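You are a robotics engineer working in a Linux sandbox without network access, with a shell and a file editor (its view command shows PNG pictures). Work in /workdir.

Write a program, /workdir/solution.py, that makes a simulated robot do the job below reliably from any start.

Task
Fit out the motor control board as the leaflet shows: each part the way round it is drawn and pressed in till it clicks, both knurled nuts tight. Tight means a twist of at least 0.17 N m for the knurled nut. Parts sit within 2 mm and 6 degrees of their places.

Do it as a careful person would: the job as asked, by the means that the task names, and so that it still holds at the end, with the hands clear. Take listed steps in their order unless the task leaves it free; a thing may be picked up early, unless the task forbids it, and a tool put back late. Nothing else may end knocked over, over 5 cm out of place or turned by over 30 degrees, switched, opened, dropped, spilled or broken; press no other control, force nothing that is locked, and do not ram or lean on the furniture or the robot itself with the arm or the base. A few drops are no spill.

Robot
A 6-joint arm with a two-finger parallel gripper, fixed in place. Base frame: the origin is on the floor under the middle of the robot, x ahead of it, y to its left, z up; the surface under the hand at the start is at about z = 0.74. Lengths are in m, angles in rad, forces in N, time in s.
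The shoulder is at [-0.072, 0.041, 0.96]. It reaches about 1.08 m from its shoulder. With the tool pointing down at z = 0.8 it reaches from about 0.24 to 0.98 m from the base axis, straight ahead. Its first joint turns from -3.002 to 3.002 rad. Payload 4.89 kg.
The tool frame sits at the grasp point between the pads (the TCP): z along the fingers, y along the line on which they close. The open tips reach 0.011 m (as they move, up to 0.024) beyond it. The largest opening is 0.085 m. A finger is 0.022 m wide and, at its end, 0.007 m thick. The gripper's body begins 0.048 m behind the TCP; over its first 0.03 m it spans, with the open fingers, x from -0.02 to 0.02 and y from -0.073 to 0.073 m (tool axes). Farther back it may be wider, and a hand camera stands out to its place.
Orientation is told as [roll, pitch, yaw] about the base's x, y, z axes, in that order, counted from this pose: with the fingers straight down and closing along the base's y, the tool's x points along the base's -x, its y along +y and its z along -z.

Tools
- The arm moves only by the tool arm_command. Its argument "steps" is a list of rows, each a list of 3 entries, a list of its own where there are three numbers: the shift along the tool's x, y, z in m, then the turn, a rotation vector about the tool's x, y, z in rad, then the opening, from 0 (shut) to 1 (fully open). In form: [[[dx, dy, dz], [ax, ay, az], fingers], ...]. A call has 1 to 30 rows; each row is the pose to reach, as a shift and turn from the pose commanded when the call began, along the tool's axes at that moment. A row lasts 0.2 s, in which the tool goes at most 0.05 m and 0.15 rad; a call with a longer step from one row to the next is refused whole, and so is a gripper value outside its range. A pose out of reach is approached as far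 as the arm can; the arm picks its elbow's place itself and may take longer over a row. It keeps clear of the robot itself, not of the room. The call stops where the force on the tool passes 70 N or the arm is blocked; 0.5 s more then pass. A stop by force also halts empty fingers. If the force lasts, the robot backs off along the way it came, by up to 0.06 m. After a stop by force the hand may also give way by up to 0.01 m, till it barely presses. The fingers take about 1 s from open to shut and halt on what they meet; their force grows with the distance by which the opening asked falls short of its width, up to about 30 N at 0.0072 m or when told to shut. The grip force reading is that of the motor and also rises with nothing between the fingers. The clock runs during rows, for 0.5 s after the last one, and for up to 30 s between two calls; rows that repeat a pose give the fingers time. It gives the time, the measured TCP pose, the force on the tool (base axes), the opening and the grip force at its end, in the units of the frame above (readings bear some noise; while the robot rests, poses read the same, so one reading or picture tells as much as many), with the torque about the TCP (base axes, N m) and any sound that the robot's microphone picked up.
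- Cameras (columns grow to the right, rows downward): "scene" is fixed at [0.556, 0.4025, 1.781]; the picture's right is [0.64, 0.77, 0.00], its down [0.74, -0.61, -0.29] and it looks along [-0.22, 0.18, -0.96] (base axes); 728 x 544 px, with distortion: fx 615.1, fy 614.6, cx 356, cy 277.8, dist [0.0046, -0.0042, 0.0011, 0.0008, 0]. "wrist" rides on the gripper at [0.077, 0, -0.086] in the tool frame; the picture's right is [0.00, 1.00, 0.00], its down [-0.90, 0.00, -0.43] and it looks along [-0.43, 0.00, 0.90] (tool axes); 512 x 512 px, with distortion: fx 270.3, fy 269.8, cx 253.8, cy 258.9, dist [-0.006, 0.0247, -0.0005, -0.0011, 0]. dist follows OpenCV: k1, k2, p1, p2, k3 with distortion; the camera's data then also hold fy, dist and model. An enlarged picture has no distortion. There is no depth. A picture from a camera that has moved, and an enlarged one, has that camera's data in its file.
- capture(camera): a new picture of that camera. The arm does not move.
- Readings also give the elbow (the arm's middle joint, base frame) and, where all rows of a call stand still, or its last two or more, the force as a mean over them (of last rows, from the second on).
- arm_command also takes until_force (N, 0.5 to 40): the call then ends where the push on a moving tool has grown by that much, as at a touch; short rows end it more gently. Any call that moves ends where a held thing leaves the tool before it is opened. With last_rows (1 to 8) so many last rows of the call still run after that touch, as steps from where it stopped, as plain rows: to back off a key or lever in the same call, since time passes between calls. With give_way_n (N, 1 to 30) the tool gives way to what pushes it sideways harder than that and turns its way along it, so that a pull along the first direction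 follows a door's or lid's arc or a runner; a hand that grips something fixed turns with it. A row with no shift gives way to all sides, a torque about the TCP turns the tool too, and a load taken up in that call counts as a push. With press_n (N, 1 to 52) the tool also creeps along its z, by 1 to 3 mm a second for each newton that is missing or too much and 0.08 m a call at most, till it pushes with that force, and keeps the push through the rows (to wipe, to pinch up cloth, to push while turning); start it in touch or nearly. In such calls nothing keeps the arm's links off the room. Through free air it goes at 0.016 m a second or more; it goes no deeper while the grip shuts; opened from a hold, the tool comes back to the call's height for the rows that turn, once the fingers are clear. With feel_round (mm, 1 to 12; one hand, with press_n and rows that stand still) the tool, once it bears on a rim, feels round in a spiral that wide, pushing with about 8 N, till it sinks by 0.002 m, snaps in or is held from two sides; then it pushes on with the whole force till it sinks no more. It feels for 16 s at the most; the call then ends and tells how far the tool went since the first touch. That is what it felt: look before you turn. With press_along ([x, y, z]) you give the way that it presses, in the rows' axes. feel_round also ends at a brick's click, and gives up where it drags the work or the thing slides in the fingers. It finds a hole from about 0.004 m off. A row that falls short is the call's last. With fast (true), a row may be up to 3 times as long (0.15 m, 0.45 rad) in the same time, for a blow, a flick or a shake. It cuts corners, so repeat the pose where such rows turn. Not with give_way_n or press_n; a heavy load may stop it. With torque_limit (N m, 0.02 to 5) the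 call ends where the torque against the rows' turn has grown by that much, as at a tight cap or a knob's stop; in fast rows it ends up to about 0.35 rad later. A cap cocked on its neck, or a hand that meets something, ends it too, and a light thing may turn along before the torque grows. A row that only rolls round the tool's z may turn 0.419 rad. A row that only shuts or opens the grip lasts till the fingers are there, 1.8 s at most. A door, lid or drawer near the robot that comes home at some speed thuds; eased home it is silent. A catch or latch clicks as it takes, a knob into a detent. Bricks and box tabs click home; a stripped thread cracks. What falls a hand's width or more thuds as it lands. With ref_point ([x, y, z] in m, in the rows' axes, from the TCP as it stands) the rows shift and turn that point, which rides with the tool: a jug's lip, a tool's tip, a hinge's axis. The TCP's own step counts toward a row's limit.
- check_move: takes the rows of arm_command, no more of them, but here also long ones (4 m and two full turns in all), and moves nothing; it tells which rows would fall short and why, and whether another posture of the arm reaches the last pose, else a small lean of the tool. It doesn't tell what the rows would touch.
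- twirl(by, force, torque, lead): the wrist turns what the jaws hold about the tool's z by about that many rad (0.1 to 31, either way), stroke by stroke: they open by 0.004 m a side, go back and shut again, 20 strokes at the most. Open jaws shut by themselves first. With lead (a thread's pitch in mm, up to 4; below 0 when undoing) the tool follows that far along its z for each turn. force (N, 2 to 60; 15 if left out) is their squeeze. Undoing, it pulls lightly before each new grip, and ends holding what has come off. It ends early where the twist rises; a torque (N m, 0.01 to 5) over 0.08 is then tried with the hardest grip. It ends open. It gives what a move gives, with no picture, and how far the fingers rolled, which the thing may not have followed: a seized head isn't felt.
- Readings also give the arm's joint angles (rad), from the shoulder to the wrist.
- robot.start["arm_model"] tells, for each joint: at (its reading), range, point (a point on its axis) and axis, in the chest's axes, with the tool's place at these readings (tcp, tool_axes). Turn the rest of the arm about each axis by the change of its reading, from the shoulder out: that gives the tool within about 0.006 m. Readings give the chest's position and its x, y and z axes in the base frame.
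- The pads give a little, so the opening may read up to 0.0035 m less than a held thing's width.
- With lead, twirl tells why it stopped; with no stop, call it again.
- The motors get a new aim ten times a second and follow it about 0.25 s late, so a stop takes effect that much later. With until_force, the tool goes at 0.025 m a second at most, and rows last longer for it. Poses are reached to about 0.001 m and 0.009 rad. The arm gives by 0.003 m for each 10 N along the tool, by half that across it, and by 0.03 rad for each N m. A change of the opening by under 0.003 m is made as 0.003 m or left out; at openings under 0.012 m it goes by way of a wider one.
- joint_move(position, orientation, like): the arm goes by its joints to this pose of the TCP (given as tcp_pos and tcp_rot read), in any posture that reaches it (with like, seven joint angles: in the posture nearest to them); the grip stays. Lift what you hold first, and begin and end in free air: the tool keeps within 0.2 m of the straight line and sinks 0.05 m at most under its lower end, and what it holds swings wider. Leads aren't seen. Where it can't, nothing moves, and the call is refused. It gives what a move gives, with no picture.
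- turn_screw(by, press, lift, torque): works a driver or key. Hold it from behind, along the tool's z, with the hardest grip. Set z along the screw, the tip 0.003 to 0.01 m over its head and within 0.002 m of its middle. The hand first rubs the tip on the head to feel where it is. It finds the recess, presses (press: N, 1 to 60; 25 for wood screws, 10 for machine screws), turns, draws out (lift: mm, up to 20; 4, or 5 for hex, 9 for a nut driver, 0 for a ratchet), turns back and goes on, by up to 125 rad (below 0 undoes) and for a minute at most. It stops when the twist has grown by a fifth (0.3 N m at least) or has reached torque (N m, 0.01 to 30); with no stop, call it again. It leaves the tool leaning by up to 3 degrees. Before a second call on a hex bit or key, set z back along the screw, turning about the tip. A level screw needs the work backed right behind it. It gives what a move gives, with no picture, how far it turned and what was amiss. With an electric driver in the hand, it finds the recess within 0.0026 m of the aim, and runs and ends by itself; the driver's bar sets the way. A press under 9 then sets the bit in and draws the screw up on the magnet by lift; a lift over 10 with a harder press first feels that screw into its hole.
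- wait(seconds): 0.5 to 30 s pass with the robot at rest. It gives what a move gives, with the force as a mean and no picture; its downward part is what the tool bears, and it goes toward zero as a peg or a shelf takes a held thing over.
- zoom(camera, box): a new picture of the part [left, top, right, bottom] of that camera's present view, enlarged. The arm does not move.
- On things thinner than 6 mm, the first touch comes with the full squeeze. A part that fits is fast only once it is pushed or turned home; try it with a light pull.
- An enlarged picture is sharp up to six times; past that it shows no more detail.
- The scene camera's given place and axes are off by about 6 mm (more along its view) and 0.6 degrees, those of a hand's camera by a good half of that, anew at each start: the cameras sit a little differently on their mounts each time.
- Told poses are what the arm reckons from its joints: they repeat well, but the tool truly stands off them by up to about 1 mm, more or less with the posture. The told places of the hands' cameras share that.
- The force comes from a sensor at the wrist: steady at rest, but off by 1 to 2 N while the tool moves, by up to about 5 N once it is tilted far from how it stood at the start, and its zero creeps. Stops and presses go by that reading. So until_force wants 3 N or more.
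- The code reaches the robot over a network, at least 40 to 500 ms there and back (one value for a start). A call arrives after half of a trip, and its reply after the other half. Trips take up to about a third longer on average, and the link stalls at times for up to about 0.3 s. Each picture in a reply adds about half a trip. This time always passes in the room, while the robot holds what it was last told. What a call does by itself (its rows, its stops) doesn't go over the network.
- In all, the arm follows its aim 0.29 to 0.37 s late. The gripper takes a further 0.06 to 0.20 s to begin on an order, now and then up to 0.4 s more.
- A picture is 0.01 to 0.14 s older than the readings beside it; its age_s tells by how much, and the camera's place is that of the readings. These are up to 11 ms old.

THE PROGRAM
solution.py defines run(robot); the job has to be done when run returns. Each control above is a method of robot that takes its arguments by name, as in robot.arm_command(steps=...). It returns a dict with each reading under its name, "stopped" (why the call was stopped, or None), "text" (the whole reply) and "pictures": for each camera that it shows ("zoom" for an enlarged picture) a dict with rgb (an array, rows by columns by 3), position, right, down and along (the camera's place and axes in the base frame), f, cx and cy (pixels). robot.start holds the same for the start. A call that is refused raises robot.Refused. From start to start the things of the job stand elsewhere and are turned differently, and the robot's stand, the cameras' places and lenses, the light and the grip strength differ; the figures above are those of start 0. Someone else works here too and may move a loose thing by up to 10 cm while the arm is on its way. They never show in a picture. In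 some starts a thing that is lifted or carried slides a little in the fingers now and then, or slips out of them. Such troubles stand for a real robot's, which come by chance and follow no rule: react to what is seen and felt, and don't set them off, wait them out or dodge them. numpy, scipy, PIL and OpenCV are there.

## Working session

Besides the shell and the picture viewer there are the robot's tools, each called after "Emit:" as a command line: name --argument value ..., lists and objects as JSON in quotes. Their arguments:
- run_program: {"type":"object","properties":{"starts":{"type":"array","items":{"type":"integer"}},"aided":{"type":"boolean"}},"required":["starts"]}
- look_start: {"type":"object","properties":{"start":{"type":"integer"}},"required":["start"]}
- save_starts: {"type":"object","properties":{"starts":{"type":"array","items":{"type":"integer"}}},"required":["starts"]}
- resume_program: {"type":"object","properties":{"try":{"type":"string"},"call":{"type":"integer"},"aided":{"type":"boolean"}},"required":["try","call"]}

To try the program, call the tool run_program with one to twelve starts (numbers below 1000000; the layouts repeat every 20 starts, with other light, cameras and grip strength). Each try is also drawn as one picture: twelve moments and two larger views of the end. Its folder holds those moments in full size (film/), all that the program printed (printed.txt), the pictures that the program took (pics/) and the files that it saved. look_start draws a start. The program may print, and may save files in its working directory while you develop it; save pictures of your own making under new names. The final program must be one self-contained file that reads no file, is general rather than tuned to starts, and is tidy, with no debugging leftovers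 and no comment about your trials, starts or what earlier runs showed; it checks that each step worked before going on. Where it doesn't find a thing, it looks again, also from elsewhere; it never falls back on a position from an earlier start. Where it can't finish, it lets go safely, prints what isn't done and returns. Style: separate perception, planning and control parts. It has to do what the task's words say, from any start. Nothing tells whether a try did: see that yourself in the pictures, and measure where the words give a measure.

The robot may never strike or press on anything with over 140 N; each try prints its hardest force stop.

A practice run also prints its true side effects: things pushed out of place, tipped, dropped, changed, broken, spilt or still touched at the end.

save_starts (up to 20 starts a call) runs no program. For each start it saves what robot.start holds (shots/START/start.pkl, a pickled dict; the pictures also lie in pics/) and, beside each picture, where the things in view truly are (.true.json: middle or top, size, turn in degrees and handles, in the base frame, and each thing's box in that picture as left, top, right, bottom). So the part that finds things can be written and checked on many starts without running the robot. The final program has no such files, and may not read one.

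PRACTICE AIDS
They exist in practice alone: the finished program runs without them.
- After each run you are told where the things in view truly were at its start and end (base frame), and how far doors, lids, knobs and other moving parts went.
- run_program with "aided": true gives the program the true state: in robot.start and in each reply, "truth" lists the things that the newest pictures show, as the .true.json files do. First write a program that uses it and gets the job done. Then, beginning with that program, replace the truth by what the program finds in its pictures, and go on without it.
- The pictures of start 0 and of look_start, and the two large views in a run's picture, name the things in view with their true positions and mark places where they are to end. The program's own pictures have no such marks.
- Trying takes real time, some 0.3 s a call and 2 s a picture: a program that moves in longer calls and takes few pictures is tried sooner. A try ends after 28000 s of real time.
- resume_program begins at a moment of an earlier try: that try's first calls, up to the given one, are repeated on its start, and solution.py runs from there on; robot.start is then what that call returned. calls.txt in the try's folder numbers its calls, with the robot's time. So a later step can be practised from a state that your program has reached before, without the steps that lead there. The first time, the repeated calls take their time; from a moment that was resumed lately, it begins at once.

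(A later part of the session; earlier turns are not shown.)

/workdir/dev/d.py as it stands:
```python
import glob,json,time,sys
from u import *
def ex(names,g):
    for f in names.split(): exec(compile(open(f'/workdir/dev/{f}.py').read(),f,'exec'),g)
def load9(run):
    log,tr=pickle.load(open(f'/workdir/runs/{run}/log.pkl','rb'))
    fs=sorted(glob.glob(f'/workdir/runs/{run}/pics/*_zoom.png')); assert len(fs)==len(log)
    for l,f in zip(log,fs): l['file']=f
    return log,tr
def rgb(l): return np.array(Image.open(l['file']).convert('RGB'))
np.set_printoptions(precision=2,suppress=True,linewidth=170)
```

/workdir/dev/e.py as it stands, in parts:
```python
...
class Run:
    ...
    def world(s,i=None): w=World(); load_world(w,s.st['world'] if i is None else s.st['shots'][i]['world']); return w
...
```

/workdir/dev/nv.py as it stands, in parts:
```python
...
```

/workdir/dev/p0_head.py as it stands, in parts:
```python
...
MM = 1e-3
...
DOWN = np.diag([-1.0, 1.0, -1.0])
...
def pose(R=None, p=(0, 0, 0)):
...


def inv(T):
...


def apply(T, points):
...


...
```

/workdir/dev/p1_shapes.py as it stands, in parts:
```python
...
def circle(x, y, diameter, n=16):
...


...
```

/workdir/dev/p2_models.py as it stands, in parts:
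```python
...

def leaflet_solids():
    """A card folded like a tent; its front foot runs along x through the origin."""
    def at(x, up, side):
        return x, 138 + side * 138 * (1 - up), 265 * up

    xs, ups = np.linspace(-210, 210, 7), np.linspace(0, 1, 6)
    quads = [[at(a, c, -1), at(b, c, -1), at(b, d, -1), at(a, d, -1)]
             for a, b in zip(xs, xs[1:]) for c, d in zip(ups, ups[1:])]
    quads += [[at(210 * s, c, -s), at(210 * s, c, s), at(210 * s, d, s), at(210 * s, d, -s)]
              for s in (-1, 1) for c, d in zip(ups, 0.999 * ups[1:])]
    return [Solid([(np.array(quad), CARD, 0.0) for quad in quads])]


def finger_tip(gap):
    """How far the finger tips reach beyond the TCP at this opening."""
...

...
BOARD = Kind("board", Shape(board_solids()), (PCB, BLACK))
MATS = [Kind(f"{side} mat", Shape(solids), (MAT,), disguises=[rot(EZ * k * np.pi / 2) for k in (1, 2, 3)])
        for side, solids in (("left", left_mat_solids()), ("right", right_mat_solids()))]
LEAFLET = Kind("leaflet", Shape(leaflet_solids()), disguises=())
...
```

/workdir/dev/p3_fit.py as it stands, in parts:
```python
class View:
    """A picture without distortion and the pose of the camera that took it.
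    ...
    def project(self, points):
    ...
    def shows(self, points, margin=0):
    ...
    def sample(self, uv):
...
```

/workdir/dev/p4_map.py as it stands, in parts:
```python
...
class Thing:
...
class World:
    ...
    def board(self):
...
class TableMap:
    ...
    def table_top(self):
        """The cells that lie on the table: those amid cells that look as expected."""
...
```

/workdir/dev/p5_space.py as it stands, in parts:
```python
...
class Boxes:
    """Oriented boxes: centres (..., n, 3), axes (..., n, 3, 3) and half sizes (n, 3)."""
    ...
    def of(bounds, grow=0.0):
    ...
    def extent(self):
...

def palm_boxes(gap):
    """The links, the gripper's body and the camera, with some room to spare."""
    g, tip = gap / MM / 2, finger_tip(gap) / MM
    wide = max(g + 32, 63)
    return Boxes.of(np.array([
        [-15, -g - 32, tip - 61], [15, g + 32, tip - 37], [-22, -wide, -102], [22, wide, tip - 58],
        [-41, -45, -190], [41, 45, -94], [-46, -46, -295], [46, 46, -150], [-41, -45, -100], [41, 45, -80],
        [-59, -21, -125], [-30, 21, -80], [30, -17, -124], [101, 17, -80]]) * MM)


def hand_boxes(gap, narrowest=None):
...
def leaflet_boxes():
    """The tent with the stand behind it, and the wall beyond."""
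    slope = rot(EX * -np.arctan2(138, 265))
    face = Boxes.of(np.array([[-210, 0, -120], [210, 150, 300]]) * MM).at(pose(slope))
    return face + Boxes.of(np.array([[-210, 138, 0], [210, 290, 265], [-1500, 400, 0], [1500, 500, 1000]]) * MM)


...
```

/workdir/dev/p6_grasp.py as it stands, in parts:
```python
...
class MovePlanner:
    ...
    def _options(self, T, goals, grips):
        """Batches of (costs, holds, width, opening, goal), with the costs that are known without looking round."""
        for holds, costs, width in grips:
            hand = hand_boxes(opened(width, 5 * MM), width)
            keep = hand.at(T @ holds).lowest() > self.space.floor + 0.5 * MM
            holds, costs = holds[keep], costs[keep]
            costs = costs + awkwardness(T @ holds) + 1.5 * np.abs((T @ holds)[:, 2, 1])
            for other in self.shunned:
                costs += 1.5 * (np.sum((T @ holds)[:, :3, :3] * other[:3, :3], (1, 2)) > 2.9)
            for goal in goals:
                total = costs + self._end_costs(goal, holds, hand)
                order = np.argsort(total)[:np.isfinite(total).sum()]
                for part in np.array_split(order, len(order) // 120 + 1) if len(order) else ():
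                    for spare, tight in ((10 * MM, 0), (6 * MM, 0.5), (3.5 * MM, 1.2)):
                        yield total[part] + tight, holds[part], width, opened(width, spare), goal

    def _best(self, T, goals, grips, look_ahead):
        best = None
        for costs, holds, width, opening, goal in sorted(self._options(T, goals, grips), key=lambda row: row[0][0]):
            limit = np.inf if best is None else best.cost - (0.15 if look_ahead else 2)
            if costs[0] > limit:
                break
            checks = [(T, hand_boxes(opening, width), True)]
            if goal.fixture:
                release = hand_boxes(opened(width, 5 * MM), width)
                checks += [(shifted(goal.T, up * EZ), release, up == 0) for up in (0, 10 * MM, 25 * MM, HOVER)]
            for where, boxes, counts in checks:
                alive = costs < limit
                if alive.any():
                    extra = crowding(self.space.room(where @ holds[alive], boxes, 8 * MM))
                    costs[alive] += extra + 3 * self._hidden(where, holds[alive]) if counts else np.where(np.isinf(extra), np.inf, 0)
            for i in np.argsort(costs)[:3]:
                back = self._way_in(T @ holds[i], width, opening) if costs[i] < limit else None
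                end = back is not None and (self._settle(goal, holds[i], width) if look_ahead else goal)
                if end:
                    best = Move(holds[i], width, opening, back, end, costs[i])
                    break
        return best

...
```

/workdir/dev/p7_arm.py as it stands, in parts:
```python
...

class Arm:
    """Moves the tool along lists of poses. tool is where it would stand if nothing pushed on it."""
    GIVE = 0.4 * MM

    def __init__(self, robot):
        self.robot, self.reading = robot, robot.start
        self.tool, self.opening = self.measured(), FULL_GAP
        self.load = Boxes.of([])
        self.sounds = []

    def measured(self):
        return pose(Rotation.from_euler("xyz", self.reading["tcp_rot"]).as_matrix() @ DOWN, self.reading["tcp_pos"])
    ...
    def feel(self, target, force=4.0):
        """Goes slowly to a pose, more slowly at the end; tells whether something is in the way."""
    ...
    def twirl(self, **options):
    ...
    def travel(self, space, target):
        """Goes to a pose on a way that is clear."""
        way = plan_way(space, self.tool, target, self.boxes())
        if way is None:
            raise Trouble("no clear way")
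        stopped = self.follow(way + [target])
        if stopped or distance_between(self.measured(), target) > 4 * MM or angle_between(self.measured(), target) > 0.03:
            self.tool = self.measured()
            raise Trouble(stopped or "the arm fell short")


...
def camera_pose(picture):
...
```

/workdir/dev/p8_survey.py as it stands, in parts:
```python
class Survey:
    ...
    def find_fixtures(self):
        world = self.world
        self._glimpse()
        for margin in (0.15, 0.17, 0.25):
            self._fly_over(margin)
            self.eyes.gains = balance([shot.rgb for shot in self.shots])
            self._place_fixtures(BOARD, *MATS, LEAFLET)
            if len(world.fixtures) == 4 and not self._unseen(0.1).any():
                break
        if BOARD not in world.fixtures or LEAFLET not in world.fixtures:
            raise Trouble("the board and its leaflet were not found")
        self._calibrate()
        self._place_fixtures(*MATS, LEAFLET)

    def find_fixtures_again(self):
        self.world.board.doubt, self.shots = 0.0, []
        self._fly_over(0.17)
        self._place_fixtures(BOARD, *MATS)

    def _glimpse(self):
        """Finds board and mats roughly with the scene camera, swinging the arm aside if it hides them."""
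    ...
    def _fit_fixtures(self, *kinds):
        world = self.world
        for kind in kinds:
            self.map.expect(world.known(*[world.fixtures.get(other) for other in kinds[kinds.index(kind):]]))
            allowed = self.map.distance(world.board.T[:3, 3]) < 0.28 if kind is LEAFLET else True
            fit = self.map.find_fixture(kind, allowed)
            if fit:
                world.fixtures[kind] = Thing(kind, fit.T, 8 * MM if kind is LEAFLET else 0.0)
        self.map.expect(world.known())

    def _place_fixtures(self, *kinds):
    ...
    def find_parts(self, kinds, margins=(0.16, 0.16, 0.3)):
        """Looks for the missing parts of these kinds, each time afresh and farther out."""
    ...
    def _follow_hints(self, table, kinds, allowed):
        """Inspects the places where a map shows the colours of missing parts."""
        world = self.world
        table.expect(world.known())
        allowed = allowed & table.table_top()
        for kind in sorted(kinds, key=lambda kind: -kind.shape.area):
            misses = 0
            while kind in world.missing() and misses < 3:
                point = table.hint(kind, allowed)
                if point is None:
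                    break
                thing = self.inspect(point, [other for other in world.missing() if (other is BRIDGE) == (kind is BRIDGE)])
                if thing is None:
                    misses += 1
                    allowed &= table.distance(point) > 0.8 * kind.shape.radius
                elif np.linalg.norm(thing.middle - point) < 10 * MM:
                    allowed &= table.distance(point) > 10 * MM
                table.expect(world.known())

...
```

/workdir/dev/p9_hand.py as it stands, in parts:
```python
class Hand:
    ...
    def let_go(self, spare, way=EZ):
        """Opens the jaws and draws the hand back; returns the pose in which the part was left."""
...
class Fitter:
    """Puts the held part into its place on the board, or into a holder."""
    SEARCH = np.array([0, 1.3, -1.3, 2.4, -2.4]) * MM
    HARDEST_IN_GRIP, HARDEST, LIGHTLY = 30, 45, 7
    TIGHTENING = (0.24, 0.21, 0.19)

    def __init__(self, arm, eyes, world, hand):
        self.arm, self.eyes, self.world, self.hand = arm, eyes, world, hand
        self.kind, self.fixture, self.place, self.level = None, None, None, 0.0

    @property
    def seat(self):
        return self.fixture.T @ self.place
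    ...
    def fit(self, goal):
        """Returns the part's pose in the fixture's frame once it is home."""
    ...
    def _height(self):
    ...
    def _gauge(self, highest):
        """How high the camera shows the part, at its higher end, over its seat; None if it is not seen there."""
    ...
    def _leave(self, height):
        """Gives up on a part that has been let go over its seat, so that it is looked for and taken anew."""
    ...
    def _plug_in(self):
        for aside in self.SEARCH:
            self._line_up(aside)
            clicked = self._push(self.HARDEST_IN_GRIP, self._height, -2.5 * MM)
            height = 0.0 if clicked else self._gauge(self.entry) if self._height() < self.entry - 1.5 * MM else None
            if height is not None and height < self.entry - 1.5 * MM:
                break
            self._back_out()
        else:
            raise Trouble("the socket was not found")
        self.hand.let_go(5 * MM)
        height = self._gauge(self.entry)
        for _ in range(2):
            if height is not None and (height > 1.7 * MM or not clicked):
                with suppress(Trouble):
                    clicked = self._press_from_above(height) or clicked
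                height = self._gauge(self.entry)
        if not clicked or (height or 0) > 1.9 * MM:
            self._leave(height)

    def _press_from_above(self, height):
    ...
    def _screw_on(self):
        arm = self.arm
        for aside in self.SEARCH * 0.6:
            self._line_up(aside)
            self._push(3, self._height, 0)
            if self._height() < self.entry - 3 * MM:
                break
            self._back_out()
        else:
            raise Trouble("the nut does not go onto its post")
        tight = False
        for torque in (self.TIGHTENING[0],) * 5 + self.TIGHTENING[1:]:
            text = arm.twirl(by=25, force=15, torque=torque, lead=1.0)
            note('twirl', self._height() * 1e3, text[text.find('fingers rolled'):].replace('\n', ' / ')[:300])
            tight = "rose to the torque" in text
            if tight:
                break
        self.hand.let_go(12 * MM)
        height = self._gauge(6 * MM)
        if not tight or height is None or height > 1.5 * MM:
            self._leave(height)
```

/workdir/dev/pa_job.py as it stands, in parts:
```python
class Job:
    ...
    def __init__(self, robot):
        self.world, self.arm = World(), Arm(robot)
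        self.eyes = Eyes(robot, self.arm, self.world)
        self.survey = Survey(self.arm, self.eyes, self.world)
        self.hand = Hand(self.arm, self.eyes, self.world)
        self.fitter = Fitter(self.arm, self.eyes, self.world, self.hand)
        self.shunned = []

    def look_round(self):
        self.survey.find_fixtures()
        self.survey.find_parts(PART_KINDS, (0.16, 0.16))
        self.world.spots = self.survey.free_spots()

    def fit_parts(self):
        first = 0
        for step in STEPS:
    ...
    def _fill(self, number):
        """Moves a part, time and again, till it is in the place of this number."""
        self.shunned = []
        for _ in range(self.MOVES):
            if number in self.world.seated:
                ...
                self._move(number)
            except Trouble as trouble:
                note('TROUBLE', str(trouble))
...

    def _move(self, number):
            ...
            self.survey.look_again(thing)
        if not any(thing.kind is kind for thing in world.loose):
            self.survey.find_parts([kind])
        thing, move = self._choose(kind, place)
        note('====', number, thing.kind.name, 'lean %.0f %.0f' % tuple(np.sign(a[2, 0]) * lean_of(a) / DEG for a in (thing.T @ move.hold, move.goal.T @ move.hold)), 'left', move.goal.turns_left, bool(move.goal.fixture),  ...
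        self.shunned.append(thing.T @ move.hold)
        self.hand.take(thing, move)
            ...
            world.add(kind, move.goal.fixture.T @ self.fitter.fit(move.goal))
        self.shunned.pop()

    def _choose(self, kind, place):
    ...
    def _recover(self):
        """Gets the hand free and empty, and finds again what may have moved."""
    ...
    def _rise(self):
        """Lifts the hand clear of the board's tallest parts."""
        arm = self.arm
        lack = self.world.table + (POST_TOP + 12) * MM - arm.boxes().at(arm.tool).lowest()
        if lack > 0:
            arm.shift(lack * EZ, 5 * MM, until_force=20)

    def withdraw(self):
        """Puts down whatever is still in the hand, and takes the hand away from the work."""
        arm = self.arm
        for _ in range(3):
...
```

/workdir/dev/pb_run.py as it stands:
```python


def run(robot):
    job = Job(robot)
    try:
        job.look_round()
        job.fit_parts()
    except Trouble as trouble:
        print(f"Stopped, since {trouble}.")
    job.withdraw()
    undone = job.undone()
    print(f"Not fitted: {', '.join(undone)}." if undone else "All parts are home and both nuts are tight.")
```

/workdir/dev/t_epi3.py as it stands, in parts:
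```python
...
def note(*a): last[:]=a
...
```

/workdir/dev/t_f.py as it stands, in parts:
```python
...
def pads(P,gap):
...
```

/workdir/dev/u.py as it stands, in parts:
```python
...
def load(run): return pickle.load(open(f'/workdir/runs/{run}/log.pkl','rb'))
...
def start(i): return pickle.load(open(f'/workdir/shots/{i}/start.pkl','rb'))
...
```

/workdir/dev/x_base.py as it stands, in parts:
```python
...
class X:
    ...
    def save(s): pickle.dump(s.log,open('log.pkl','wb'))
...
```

```bash
cd /workdir/dev; grep -n "passed its limit" ../runs/021_start22/texts.txt | sed -E 's/\/ wrist_torque.*stopped/ stopped/; s/; the commanded.*//' | cut -c1-290 | awk 'NR<=5 || NR%4==0'; for s in 20 23 25 31 32 33 36 39; do echo "-- $s $(tail -1 ../runs/021_start$s/notes.txt | cut -c1-20)"; python3 nv.py 021_start$s | sed -f short.sed | grep -B1 TROUBLE | grep -v '^--' | cut -c1-170; done
```

```text
2334:3032 arm_command {} rows 7 | clock: 5449.4 / tcp_pos: [0.9692, 0.0596, 0.8554] / tcp_rot: [-0.005, 0.602, -2.354] / contact_force: [-6.1, -1.1, 0.0]  stopped in row 5: the force on the tool passed its limit at 70 N (the readings are from after the stop)
2336:3035 arm_command {} rows 7 | clock: 5452.6 / tcp_pos: [0.9721, 0.0597, 0.8559] / tcp_rot: [0.0, 0.605, -2.381] / contact_force: [-1.8, -1.3, -2.5]  stopped in row 5: the force on the tool passed its limit at 85 N (the readings are from after the stop)
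2337:3036 arm_command {} rows 30 | clock: 5458.4 / tcp_pos: [0.9795, 0.0489, 0.9374] / tcp_rot: [0.169, -0.421, 0.091] / contact_force: [-6.1, -1.5, -0.4]  stopped in row 26: the force on the tool passed its limit at 81 N (the readings are from after the stop)
2338:3037 arm_command {} rows 25 | clock: 5461.0 / tcp_pos: [0.9786, 0.0588, 0.936] / tcp_rot: [0.403, -0.271, -0.345] / contact_force: [-6.6, -1.6, 1.6]  stopped in row 6: the force on the tool passed its limit at 70 N (the readings are from after the stop)
2339:3038 arm_command {} rows 8 | clock: 5462.1 / tcp_pos: [0.9812, 0.0591, 0.9335] / tcp_rot: [0.386, -0.33, -0.239] / contact_force: [-8.3, 1.1, 1.8]  stopped in row 3: the force on the tool passed its limit at 72 N (the readings are from after the stop)
2483:3307 arm_command {} rows 6 | clock: 6018.0 / tcp_pos: [0.9511, 0.038, 0.8561] / tcp_rot: [0.0, 0.604, -1.981] / contact_force: [0.1, -1.5, -2.1]  stopped in row 4: the force on the tool passed its limit at 70 N (the readings are from after the stop)
2489:3315 arm_command {} rows 6 | clock: 6029.1 / tcp_pos: [0.961, 0.0745, 0.8607] / tcp_rot: [0.239, 0.597, -1.787] / contact_force: [-1.9, -2.2, -1.8]  stopped in row 4: the force on the tool passed its limit at 111 N (the readings are from after the stop)
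3634:5479 arm_command {} rows 5 | clock: 10462.2 / tcp_pos: [0.9362, 0.0236, 0.8423] / tcp_rot: [0.014, 0.1, -2.255] / contact_force: [0.8, -0.1, -1.2] / mean force: [-51.22, -21.06, -25.7]  stopped in row 5: the force on the tool passed its limit at 70 N (the readings are from after the s
3641:5488 arm_command {} rows 11 | clock: 10488.3 / tcp_pos: [0.9567, 0.0727, 0.9539] / tcp_rot: [0.498, -0.501, 0.527] / contact_force: [0.0, -0.3, -1.1]  stopped in row 4: the force on the tool passed its limit at 73 N (the readings are from after the stop)
-- 20 [p286 c1132 t2711]  
p82 c186 ==== 0 motor driver lean 0 0 left -1 True 12.00 22.00 0.45 | gripped 12.00 12.00 [0.7 0.3 0.4] | 
p86 c197 TROUBLE the part slipped from the fingers | inspect [274.9 694.1 754.6] 3 motor driver (c2.24 e0.94 t96) | 
p142 c472 ==== 4 terminal block lean 0 0 left -1 True 21.00 31.00 0.59 | gripped 20.80 21.00 [0.4 -0.6 1.4] | 
p145 c482 TROUBLE the part slipped from the fingers | nothing at [223.3 684.1 754.6] | inspect [323.3 504.1 754.6] 3 terminal block (c2.82 e0.98 t90) | 
p216 c818 ==== 11 blue fuse lean -3 -3 left 1 False 18.90 28.90 14.17 | gripped 18.90 18.90 [1.4 -1.3 0.7] | 
p219 c827 TROUBLE the part slipped from the fingers | inspect [436.9 478.8 754.6] 3 blue fuse (c2.69 e0.97 t87) | 
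p237 c906 ==== 12 red fuse lean -0 0 left -1 True 5.70 15.70 1.04 | gripped 5.60 5.70 [1.5 -0.5 1.3] | 
p240 c915 TROUBLE the part slipped from the fingers | inspect [435. 539.6 754.6] 3 red fuse (c2.74 e0.96 t87) | 
-- 23 [p257 c1080 t2701]  
p66 c147 ==== 0 motor driver lean 2 2 left 1 False 20.30 30.30 13.33 | gripped 0.00 20.30 [-0.6 0.6 0.8] | 
p68 c156 TROUBLE the jaws did not close on the part | nothing at [651.2 490.1 755.5] | inspect [667.3 426.1 754.6] 3 motor driver (c2.63 e0.96 t98) | 
-- 25 [p264 c1083 t2500]  
p65 c141 ==== 0 motor driver lean -49 50 left 0 False 12.00 22.00 9.45 | gripped 12.00 12.00 [3.5 -3.1 0.1] | 
p69 c152 TROUBLE the part slipped from the fingers | inspect [558.6 191.2 755.4] 3 motor driver (c2.20 e0.91 t0) | 
p136 c482 ==== 5 terminal block lean -0 0 left -1 True 13.00 23.00 0.59 | gripped 13.10 13.00 [-0.4 -0.5 0. ] | 
p139 c491 TROUBLE the part slipped from the fingers | inspect [584.5 270.1 755.4] 3 terminal block (c2.77 e0.95 t102) | 
p226 c900 ==== 12 red fuse lean -0 0 left -1 True 5.70 15.70 1.05 | 
p227 c905 TROUBLE the part has shifted | inspect [750.1 144.8 759.2] 3 red fuse (c2.43 e0.96 t0) | 
-- 31 [p238 c969 t2145]   
p65 c142 ==== 0 motor driver lean 53 -45 left 0 False 12.00 22.00 10.42 | gripped 0.00 12.00 [0.2 -0.7 0.7] | 
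p67 c150 TROUBLE the jaws did not close on the part | nothing at [716.8 123.1 756. ] | inspect [680.9 111.1 755.1] 3 motor driver (c2.64 e0.94 t99) | 
p152 c558 ==== 7 terminal block lean 50 -40 left 0 False 21.00 27.00 9.51 | 
p154 c566 TROUBLE the fingers met something | inspect [554.1 11.6 754.4] 3 terminal block (c2.84 e0.98 t90) | 
p198 c783 ==== 12 red fuse lean 44 44 left 3 False 25.00 35.00 35.08 | graze True [-0.9 -0.1 -1.2] | gripped 20.90 25.00 [1.1 -0.9 1.8] | 
p200 c794 TROUBLE the part slipped from the fingers | inspect [595. -416.9 755.1] 3 red fuse (c2.16 e0.90 t90) | 
-- 32 [p245 c1031 t2522]  
p80 c211 ==== 1 motor driver lean 53 -45 left 0 False 12.00 22.00 9.58 | gripped 12.00 12.00 [0.9 0.6 -0.6] | 
p83 c220 TROUBLE the part does not sit in the jaws as it should | down True -0.80 [0.6 -0.2 0.2] | inspect [604.9 217.2 751.3] 3 motor driver (c2.26 e0.96 t0) | 
p96 c289 ==== 2 motor driver lean 53 -45 left 0 False 12.00 22.00 9.58 | gripped 12.00 12.00 [0.6 0.7 -0.8] | 
p99 c297 TROUBLE the part does not sit in the jaws as it should | down True -0.93 [0.6 0.2 -0.2] | inspect [604.9 217.2 751.3] 3 motor driver (c2.26 e0.96 t0) | 
-- 33 [p251 c1045 t2400]  
p80 c216 ==== 1 motor driver lean 53 -45 left 0 False 12.00 22.00 9.58 | gripped 11.90 12.00 [0.7 1.1 4.2] | 
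p83 c224 TROUBLE the part does not sit in the jaws as it should | down True 0.04 [0.1 0.2 0.2] | inspect [596.5 152.3 750.8] 3 motor driver (c2.25 e0.95 t0) | 
p239 c990 ==== 16 knurled nut lean -1 0 left -1 True 24.00 34.00 3.79 | gripped 24.90 24.00 [0. -1.7 -1.6] | 
p242 c998 TROUBLE the part does not sit in the jaws as it should | down True 0.53 [0.1 -0.1 0.3] | inspect [596.5 152.3 746.8] 3 knurled nut (c1.64 e0.82 t1) | 
-- 36 [p249 c1035 t2227]  
p65 c137 ==== 0 motor driver lean 54 -45 left 0 False 12.00 22.00 9.63 | gripped 11.80 12.00 [-0.5 0.4 -1.1] | 
p68 c145 TROUBLE the part does not sit in the jaws as it should | down True -1.09 [-0.5 0.2 0.2] | inspect [316.1 576.2 750.2] 3 motor driver (c2.27 e0.94 t0) | 
p101 c317 ==== 3 motor driver lean 48 -50 left 0 False 12.00 22.00 9.65 | gripped 0.00 12.00 [-2.5 -0.3 -0.6] | 
p103 c326 TROUBLE the jaws did not close on the part | nothing at [317.1 575.1 747.1] | inspect [253.2 563.2 754.2] 3 motor driver (c2.49 e0.93 t98) | 
-- 39 [p232 c998 t2289]   
```

```bash
cd /workdir/dev; cat > /tmp/x.py <<'E'
exec(open('/workdir/dev/e.py').read())
import json,re
ims=[]
for n in ('021_start22','021_start31'):
    r=Run(n); w=r.world(30); L=w.fixtures[LEAFLET]
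    j=json.load(open(r.dir+'/pics/000_scene.json')); im=np.array(Image.open(r.dir+'/pics/000_scene.png').convert('RGB'))
    v=View(im*1.,camera_pose(j),j['f'],j['cx'],j['cy'])
    for p in np.linspace([-1,.4,0],[1,.4,0],100):
        u=v.project(apply(L.T,p)); cv2.circle(im,(int(u[0]),int(u[1])),1,(255,0,255),-1)
    for l in open(r.dir+'/texts.txt'):
        if 'passed its limit' in l:
            g=lambda k: np.array(eval(re.search(k+r': (\[[^\]]*\])',l)[1]))
            T=pose(Rotation.from_euler('xyz',g('tcp_rot')).as_matrix()@DOWN,g('tcp_pos'))
            b=hand_boxes(.085).at(inv(L.T)@T); print(l.split()[0],apply(inv(L.T),T[:3,3]),'furthest y %.3f'%(b.centre+b.extent())[:,1].max(),(b.centre+b.extent())[:,1].argmax())
            u=v.project(T[:3,3]); cv2.circle(im,(int(u[0]),int(u[1])),3,(255,0,0),-1)
    if n.endswith('31'):
        for t in r.world(64).loose:
            if t.kind.name=='red fuse': print(t.middle); u=v.project(t.middle); cv2.circle(im,(int(u[0]),int(u[1])),9,(255,0,0),1)
        u=v.project([.595,-.417,.74]); cv2.circle(im,(int(u[0]),int(u[1])),9,(0,0,255),1)
    ims.append(im)
Image.fromarray(np.hstack(ims)).save('/tmp/a.png')
import collections
G=collections.defaultdict(list)
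for d in glob.glob('/workdir/runs/021_*'):
    k=None
    for l in open(d+'/notes.txt'):
        m=re.search(r'==== \d+ (.*) lean.*left (-?\d)',l)
        if m: k=m[1],m[2]
        m=re.search(r'gauge fit.*\) \[(.*)\]',l)
        if m: G[k].append(float(m[1].split()[2]))
        elif 'gauge' in l: print(d,l[:150])
for k,v in G.items(): print(k,len(v),np.percentile(v,[0,50,90,100]))
E
OMP_NUM_THREADS=1 python3 /tmp/x.py 2>&1 | cut -c1-200 | awk '!/^\/workdir/ || c++<6'; cat p4_held.py
```

```text
3032 [0.29 0.18 0.12] furthest y 0.234 6
3035 [0.29 0.19 0.12] furthest y 0.235 6
3036 [0.3  0.19 0.2 ] furthest y 0.219 11
3037 [0.29 0.19 0.2 ] furthest y 0.221 11
3038 [0.29 0.2  0.19] furthest y 0.221 11
3039 [0.29 0.19 0.2 ] furthest y 0.221 11
3040 [0.29 0.2  0.2 ] furthest y 0.221 11
3307 [0.31 0.17 0.12] furthest y 0.232 6
3312 [0.29 0.17 0.1 ] furthest y 0.232 6
3313 [0.29 0.18 0.11] furthest y 0.236 6
3314 [0.28 0.18 0.12] furthest y 0.237 6
3315 [0.28 0.18 0.12] furthest y 0.237 6
4010 [0.3  0.16 0.11] furthest y 0.230 6
4015 [0.33 0.16 0.12] furthest y 0.229 6
4016 [0.32 0.17 0.11] furthest y 0.232 6
5479 [0.33 0.15 0.1 ] furthest y 0.222 12
5482 [0.33 0.16 0.12] furthest y 0.224 7
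5483 [0.31 0.14 0.13] furthest y 0.221 12
5486 [0.31 0.14 0.11] furthest y 0.223 12
5488 [0.28 0.17 0.21] furthest y 0.228 7
5489 [0.27 0.17 0.2 ] furthest y 0.228 7
5490 [0.26 0.17 0.22] furthest y 0.232 7
[ 0.87 -0.47  0.74]
('motor driver', '-1') 48 [-0.5  -0.15  0.1   0.3 ]
('terminal block', '-1') 48 [-0.1   0.35  0.73  1.2 ]
('radio card', '-1') 12 [-0.2   0.6   1.17  1.5 ]
('processor card', '-1') 12 [-0.9  -0.05  0.29  0.8 ]
('yellow fuse', '-1') 12 [-0.3  -0.1   0.19  0.5 ]
('blue fuse', '-1') 12 [-0.3   0.1   0.39  0.8 ]
('relay', '-1') 12 [-0.3   0.25  0.8   1.6 ]
('red fuse', '0') 10 [-1.   -0.3   0.22  0.4 ]
('red fuse', '-1') 10 [-0.4   0.1   0.54  0.9 ]
('fan bridge', '-1') 10 [0.   0.55 0.8  0.8 ]
('knurled nut', '-1') 20 [0.1 0.8 1.4 1.6]
('blue fuse', '0') 8 [-1.3   0.25  0.73  0.8 ]


def judge(kind, T, view, steps, information):
    """The fit of a part in one close view, starting from a pose that is known that well."""
    pixels = np.array(steps) * grain(kind)
    return appraise(kind.shape, refine(kind.shape, T, [view], pixels, (T, information), 1e-6), [view], pixels[-1])


def merit(fit):
    return fit.score + 4 * fit.edges


def fit_lying(kind, T, view):
    """The fit of a part that should lie at T, and whether it looks more as if it lay another way round."""
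    information = stiffness(np.array([1.5, 1.5, 0.4]) * MM, [0.008, 0.008, 0.04])
    fit = judge(kind, T, view, (4, 2.5, 1.5, 1), information)
    others = [judge(kind, other, view, (2.5, 1.5, 1), information) for other in lookalikes(kind, fit.T)[:7]]
    note('sight', fit, (fit.T - T)[:3, 3], angle_between(fit.T, T) / DEG, max([merit(o) for o in others], default=0) - merit(fit))
    return fit, any(merit(other) > merit(fit) + 0.5 for other in others)


def level_edge_support(kind, T, view):
    """How well the picture bears out those edges of a held part that a slide in the jaws would displace."""
    pixel = 1.3 * grain(kind)
    edges = Edges(kind.shape, T, view.around(apply(T, kind.shape.middle), kind.shape.radius + 9 * pixel, pixel))
    edges.weight = edges.weight * edges.across[:, 1] ** 2
    return edges.support()


def fit_in_jaws(kind, T, view, tool, gap, leeway):
    """The fit of a held part that was at T, to within the leeway.

    One picture tells little of depth and of a turn between the pads, so these are kept unless the part has clearly slid.
    """
    middle = apply(T, kind.shape.middle)
    sight, closing = unit(middle - view.eye), tool[:3, 1]
    firmly = stiffness(leeway * np.array([1, 0.6, 0.4]), leeway * np.array([33, 13, 33]),
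                       pose(np.c_[np.cross(closing, sight), closing, sight]))
    still = judge(kind, T, view, (2.2, 1.5, 1, 1), firmly)
    if np.linalg.norm(apply(still.T, kind.shape.middle) - middle) < 3 * leeway and level_edge_support(kind, still.T, view) > 0.6:
        note('  steady', still)
        return still

    def worth(fit):
        return merit(fit) - 2.5 * angle_between(fit.T, T) - 40 * np.linalg.norm(apply(fit.T, kind.shape.middle) - middle)

    pivot = apply(tool, (finger_tip(gap) - 4 * MM) * EZ)
    loosely = stiffness(np.array([1.2, 1.2, 3]) * MM, 1) + stiffness(np.array([1, 0.5 * MM, 1]), [0.03, 0.08, 0.03], tool)
    fits = []
    for sag, turn in itertools.product(np.array([-3.5, 0, 3.5, 7, 11]) * MM, np.arange(-36, 37, 12) * DEG):
        R = rot(closing * turn)
        fits.append(judge(kind, pose(R, pivot - R @ pivot - sag * EZ) @ T, view, (3.5, 2.2), loosely))
    fits = [judge(kind, fit.T, view, (2.2, 1.5, 1, 1), loosely) for fit in sorted(fits, key=worth)[-5:]]
    slid = max(fits, key=worth)
    note('  steady', still, 'slid', slid)
    return slid if worth(slid) > worth(still) - 0.15 else still


def fit_over_seat(kind, seat, view, heights):
    """The fit of a part that stands in a seat, at about one of these heights over it; None if it is not seen there."""
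    information = stiffness(np.array([0.4, 0.4, 3]) * MM, [0.03, 0.03, 0.02], seat)
    fits = [judge(kind, shifted(seat, height * EZ), view, (3, 2, 1.4, 1), information) for height in heights]
    note('  gauge', *[(fit, (inv(seat) @ fit.T)[:3, 3]) for fit in sorted(fits, key=merit)[-1:]])
    fits = [fit for fit in fits if convincing(fit) and fit.edges > 0.7 and angle_between(fit.T, seat) < 8 * DEG
            and np.all(np.abs((inv(seat) @ fit.T)[:3, 3] - max(heights) / 2 * EZ) < [2 * MM, 2 * MM, max(heights) / 2 + 2.5 * MM])]
    return max(fits, key=merit, default=None)


def fit_fixture_closely(fixture, view, height):
    """The fit in a close view of the board or a holder, which lies level at this height."""
    T = flat_pose([*fixture.T[:2, 3], height], yaw_of(fixture.T))
    prior = T, stiffness(np.array([1.5, 1.5, 0.5]) * MM, [0.002, 0.002, 0.005])
    fit = refine(fixture.kind.shape, T, [view], np.array([1, 0.6, 0.4, 0.25]) * MM, prior, 1e-6)
    return appraise(fixture.kind.shape, fit, [view], 0.25 * MM)
```

View /tmp/a.png

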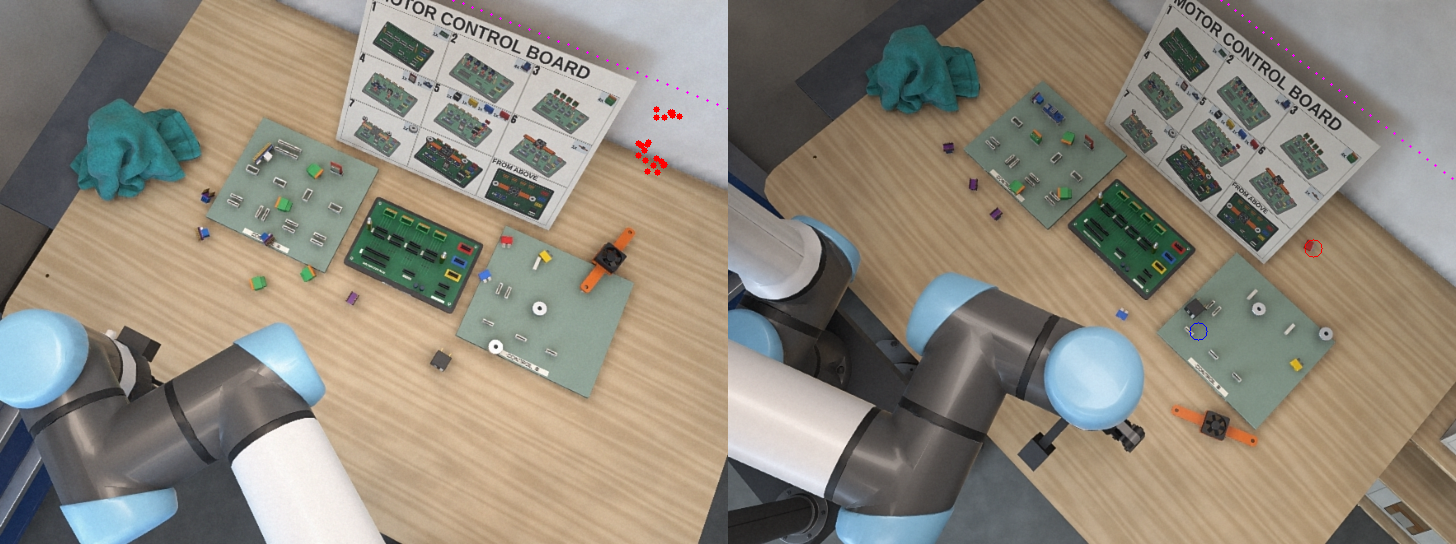

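```bash
cd /workdir/dev; ls ../runs/014_start1 | head -12; cat > /tmp/x.py <<'E'
exec(open('/workdir/dev/e.py').read())
import json,re
ims=[]
names=[os.path.basename(d) for d in sorted(glob.glob('/workdir/runs/021_*'))]+['014_start%d'%s for s in (1,6,8,10,14,17)]+['016_start4','016_start7']
for n in names:
    r=Run(n); w=r.world(30 if n.startswith('021') else None); L=w.fixtures[LEAFLET]
    j=json.load(open(r.dir+'/pics/000_scene.json')); im=np.array(Image.open(r.dir+'/pics/000_scene.png').convert('RGB'))
    v=View(im,camera_pose(j),j['f'],j['cx'],j['cy'])
    xs=np.arange(-.6,.6,.003); ys=np.arange(.42,-.1,-.003)
    P=np.stack([*np.meshgrid(xs,ys),np.zeros((len(ys),len(xs)))],-1)
    o=v.sample(v.project(apply(L.T,P)))*v.shows(apply(L.T,P))[...,None].astype(np.uint8)
    o=np.ascontiguousarray(o)
    for y,c in ((.1,(0,255,0)),(.2,(255,0,255)),(.3,(0,0,255))): o[int((.42-y)/.003),::3]=c
    cv2.putText(o,n,(4,165),0,.5,(0,0,255),1); ims.append(o)
Image.fromarray(np.vstack([np.hstack(ims[i:i+4]) for i in range(0,20,4)])).save('/tmp/a.png')
E
OMP_NUM_THREADS=1 python3 /tmp/x.py 2>&1 | cut -c1-200
```

```text
calls.txt
film
film.png
notes.txt
pics
printed.txt
solution.py
state.pkl
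texts.txt
```

View /tmp/a.png

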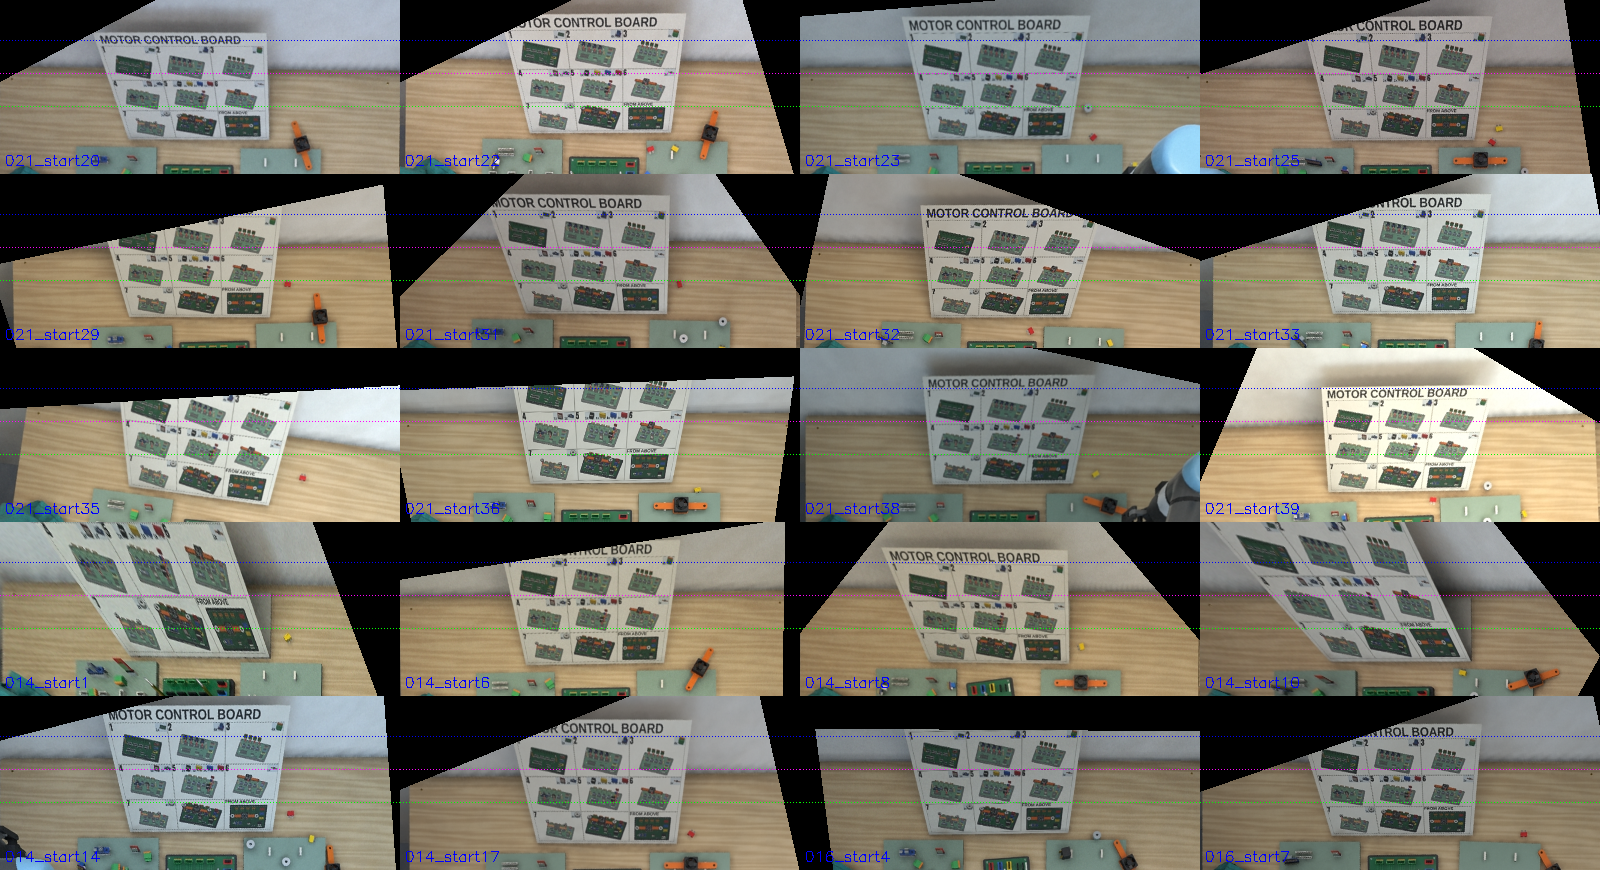

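```bash
cd /workdir/dev; grep " twirl " ../runs/021_start36/texts.txt | grep -o "finger_gap: [0-9.]*" | tr '\n' ' '; python3 - <<'E'
def sub(f,a,b):
    s=open(f).read(); assert s.count(a)==1,(f,a,s.count(a)); open(f,'w').write(s.replace(a,b))
sub('p5_space.py','''    return face + Boxes.of(np.array([[-210, 138, 0], [210, 290, 265], [-1500, 400, 0], [1500, 500, 1000]]) * MM)''',
'''    return face + Boxes.of(np.array([[-210, 138, 0], [210, WALL, 265], [-1500, WALL, 0], [1500, WALL + 500, 1000]]) * MM)''')
sub('p2_models.py','''def leaflet_solids():''','''def leaflet_solids():''')
sub('p5_space.py','''def palm_boxes(gap):''','''def mouth_box(gap):
    """The room between the pads."""
    return Boxes.of([[-11 * MM, -gap / 2, finger_tip(gap) - 39 * MM], [11 * MM, gap / 2, finger_tip(gap)]])


def palm_boxes(gap):''')
sub('p6_grasp.py','checks = [(T, hand_boxes(opening, width), True)]','checks = [(T, hand_boxes(opening, width) + mouth_box(width), True)]')
sub('p6_grasp.py','costs += 1.5 * (np.sum((T @ holds)','costs += 2.5 * (np.sum((T @ holds)')
sub('p7_arm.py','''class Arm:
    """Moves the tool along lists of poses. tool is where it would stand if nothing pushed on it."""
    GIVE = 0.4 * MM
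''','''class Stuck(Exception):
    """The job cannot go on."""


class Arm:
    """Moves the tool along lists of poses. tool is where it would stand if nothing pushed on it."""
    GIVE = 0.4 * MM
    PATIENCE = 4200
''')
sub('p7_arm.py','''        self.sounds = []
''','''        self.sounds = []
        self.deadline = robot.start["clock"] + self.PATIENCE
''')
sub('p7_arm.py','''        """Goes to a pose on a way that is clear."""
''','''        """Goes to a pose on a way that is clear."""
        if self.reading["clock"] > self.deadline:
            raise Stuck("the work takes too long")
''')
sub('p8_survey.py','''        self._place_fixtures(BOARD, *MATS)

''','''        self._place_fixtures(BOARD, *MATS, LEAFLET)

''')
sub('p8_survey.py','''                world.fixtures[kind] = Thing(kind, fit.T, 8 * MM if kind is LEAFLET else 0.0)
''','''                world.fixtures[kind] = Thing(kind, fit.T, (kind is LEAFLET) * (8 if fit.edges > 0.8 else 25) * MM)
''')
sub('p8_survey.py','''        allowed = allowed & table.table_top()
''','''        allowed = allowed & table.table_top() & (apply(inv(world.fixtures[LEAFLET].T), table.points)[..., 1] < (WALL - 15) * MM)
''')
sub('p9_hand.py','''        if not clicked or (height or 0) > 1.9 * MM:
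            self._leave(height)
''','''        if not (clicked if height is None else height < (3 if clicked else 1.2) * MM):
            self._leave(height)
''')
s=open('p9_hand.py').read()
s=s[:s.index('        tight = False\n')]+'''        for again in (False, True):
            tight, grip = self._tighten(), arm.tool
            self.hand.let_go(12 * MM)
            height = self._gauge(6 * MM)
            if tight and (height or 0) < 3 * MM:
                return
            if not tight and (height is None or height > 4.5 * MM):
                self._leave(height)
            if again or arm.feel(grip):
                raise Stuck("a nut does not screw down tight")

    def _tighten(self):
        """Twirls the nut down its post; tells whether the twist rose to the torque asked for."""
        for torque in self.TIGHTENING:
            text = self.arm.twirl(by=25, force=15, torque=torque, lead=1.0)
            note('twirl', self._height() * 1e3, text[text.find('fingers rolled'):].replace('\\n', ' / ')[:300])
            if self.arm.gap < self.hand.width:
                break
            if "rose to the torque" in text:
                return True
        return False
'''
s=s.replace('TIGHTENING = (0.24, 0.21, 0.19)','TIGHTENING = (0.24,) * 5 + (0.21, 0.19)')
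open('p9_hand.py','w').write(s)
sub('pa_job.py','''        self.shunned = []
        for _ in range(self.MOVES):
            if number in self.world.seated:
                return
            try:
                self._move(number)
            except Trouble as trouble:
                note('TROUBLE', str(trouble))
''','''        self.shunned, troubles = [], 0
        for _ in range(self.MOVES):
            if number in self.world.seated:
                return
            try:
                self._move(number)
            except Trouble as trouble:
                note('TROUBLE', str(trouble))
                troubles += 1
                if troubles % 4 == 0:
                    self.world.board.doubt = 1 * MM
''')
sub('pa_job.py','''        if not any(thing.kind is kind for thing in world.loose):
            self.survey.find_parts([kind])
''','''        if not any(thing.kind is kind for thing in world.loose):
            self.survey.find_parts([kind], (0.16, 0.3, 0.16, 0.4))
        if not any(thing.kind is kind for thing in world.loose):
            raise Stuck(f"no {kind.name} is to be found")
''')
sub('pa_job.py','''        self.shunned.pop()
''','')
sub('pa_job.py','''        arm = self.arm
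        for _ in range(3):
            if self.hand.kind:
                with suppress(Trouble):
                    self._recover()
        with suppress(Trouble):
''','''        arm = self.arm
        arm.deadline = np.inf
        for _ in range(3):
            if self.hand.kind:
                with suppress(Trouble):
                    self._recover()
        with suppress(Trouble):
''')
sub('pb_run.py','except Trouble as trouble:','except (Trouble, Stuck) as trouble:')
E
grep -n "POST_TOP\b.*=\|MAT_TOP.*=" p2_models.py | head; cat t_plan.py
```

```text
finger_gap: 0.0374 finger_gap: 0.0374 finger_gap: 0.0363 finger_gap: 0.0377 finger_gap: 0.0377 finger_gap: 0.0377 73:PCB_TOP, SOCKET_HEIGHT, MAT_TOP, HOLDER_TOP = 14.0, 8.7, 8.0, 16.4
74:SEAT, SHOULDER, POST_TOP = PCB_TOP + SOCKET_HEIGHT, PCB_TOP + 32.2, PCB_TOP + 50
113:        solids += sockets(56 * i - 84, 4.4, 22.3, 10.7, 0, MAT_TOP, WHITE, i == 2)
114:        solids += sockets(56 * i - 84, -62, 23.1, 5.1, 12.7, MAT_TOP, WHITE, i == 1)
exec(open('/workdir/dev/e.py').read())
from scipy.spatial import ConvexHull
EMB=pickle.load(open('embedded.pkl','rb'))
def way(w,A,B,boxes,tag,without=()):
    t0=time.time(); p=plan_way(Space(w),A,B,boxes)
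    if p is None:
        sp=Space(w); print('      NO WAY',tag,A[:3,3],B[:3,3],'lean %.0f %.0f'%(lean_of(A)/DEG,lean_of(B)/DEG),'room',sp.room([A,B],boxes,.03)*1e3,*arm_posture(np.array([A,B]))[0],arm_posture(np.array([A,B]))[2]*1e3); return ''
    h=max(T[2,3] for T in p)-w.table
    return (' %s^%.0f'%(tag,h*1e3) if h>.15 else '')+(' SLOW%.0f'%(time.time()-t0) if time.time()-t0>2 else '')
def stable(kind):
    P=kind.shape.corners; H=ConvexHull(P); c=np.average(kind.shape.boxes.mean(1),0,np.prod(np.ptp(kind.shape.boxes,axis=1),1)); out=[]
    for eq in np.unique(np.round(H.equations,5),axis=0):
        n,d=eq[:3],eq[3]; q=c-(c@n+d)*n
        m=(H.equations[:,:3]@q+H.equations[:,3]); oth=H.equations[:,:3]@n<.9999
        if m.max()<2e-5 and not any(n@o>.98 for o in out): out.append(unit(n))
    return out
def fall(kind,T,w):
    d=-T[2,:3]; S=stable(kind); S=[x for x in S if x@d<.8 or True]; 
    flat=[np.array(x[0],float) for x in kind.rests]; n=max(flat+[x for x in S if x@d>.9],key=lambda x:unit(x)@d)
    R=turn_onto(T[:3,:3]@unit(n),-EZ)@T[:3,:3]; m=apply(T,kind.shape.middle); U=pose(R,m-R@kind.shape.middle)
    return shifted(U,EZ*(w.table-apply(U,kind.shape.corners)[:,2].min()))
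def fit_place(w,num,tool):
    kind,place=PLACES[num]; line_=kind.name.split()[0][:4]+':'; n=0
    for k in range(6):
        ps=[(MovePlanner(w,t,place),t) for t in w.loose if t.kind is kind]; t0=time.time()
        opts=[(p.plan(),t) for p,t in ps]; opts=[o for o in opts if o[0]] or [o for o in [(p.relocate(),t) for p,t in ps] if o[0]]
        if not opts:
            t=ps[0][1]; w.loose.remove(t); w.seated[num]=place; return line_+' NO PLAN %s down %s'%(t.middle,-t.T[2,:3]),n,tool
        m,t=min(opts,key=lambda o:o[0].cost); a,b=t.T@m.hold,m.goal.T@m.hold; n+=1
        line_+='[%s%.0f>%.0f%s c%.1f'%('' if m.opening-m.width>.009 else '!'*(1+(m.opening-m.width<.005)),np.sign(a[2,0])*lean_of(a)/DEG,np.sign(b[2,0])*lean_of(b)/DEG,'H' if m.goal.fixture and m.goal.turns_left==0 else {3:' RELOC',4:' RELOC-TIP'}.get(m.goal.turns_left,''),m.cost-6*(1+m.goal.turns_left))
        if time.time()-t0>4: line_+=' T%.0f'%(time.time()-t0)
        line_+=way(w,tool,shifted(a,m.back*STAND_OFF),hand_boxes(m.opening),'to'); w.loose.remove(t)
        line_+=way(w,shifted(a,LIFT*EZ),shifted(b,(HOVER if m.goal.fixture else LIFT)*EZ),hand_boxes(m.width)+Boxes.of(kind.shape.boxes).at(inv(m.hold)),'carry')+']'
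        tool=shifted(b,LIFT*EZ)
        if m.goal.turns_left<0: w.seated[num]=inv(w.board.T)@m.goal.T; return line_,n,tool
        w.add(kind,fall(kind,m.goal.T,w) if m.goal.turns_left==TIPPED else m.goal.T)
    return line_+' NO END',n,tool
def layout(s):
    w=World(); load_world(w,EMB[s]['world']); w.spots=EMB[s]['spots']; L=w.loose; w.loose=[]
    for t in L: w.add(t.kind,t.T@pose(p=(0,1.93*MM*(t.kind is RADIO),0)))
    return w
if __name__=='__main__' and sys.argv[1:]:
  for s in map(int,sys.argv[1:]):
    w=layout(s); tool=pose(DOWN,[.5,.3,1.]); out=[]; T0=time.time(); N=0
    for num in range(len(PLACES)):
        l,n,tool=fit_place(w,num,tool); out.append(l); N+=n
    print(s,'%d moves %.0fs'%(N,time.time()-T0),' '.join(l for l in out if 'NO' in l or 'RELOC' in l or 'SLOW' in l or (l[:4] in ('yell','blue','red:','radi'))),flush=True)
```

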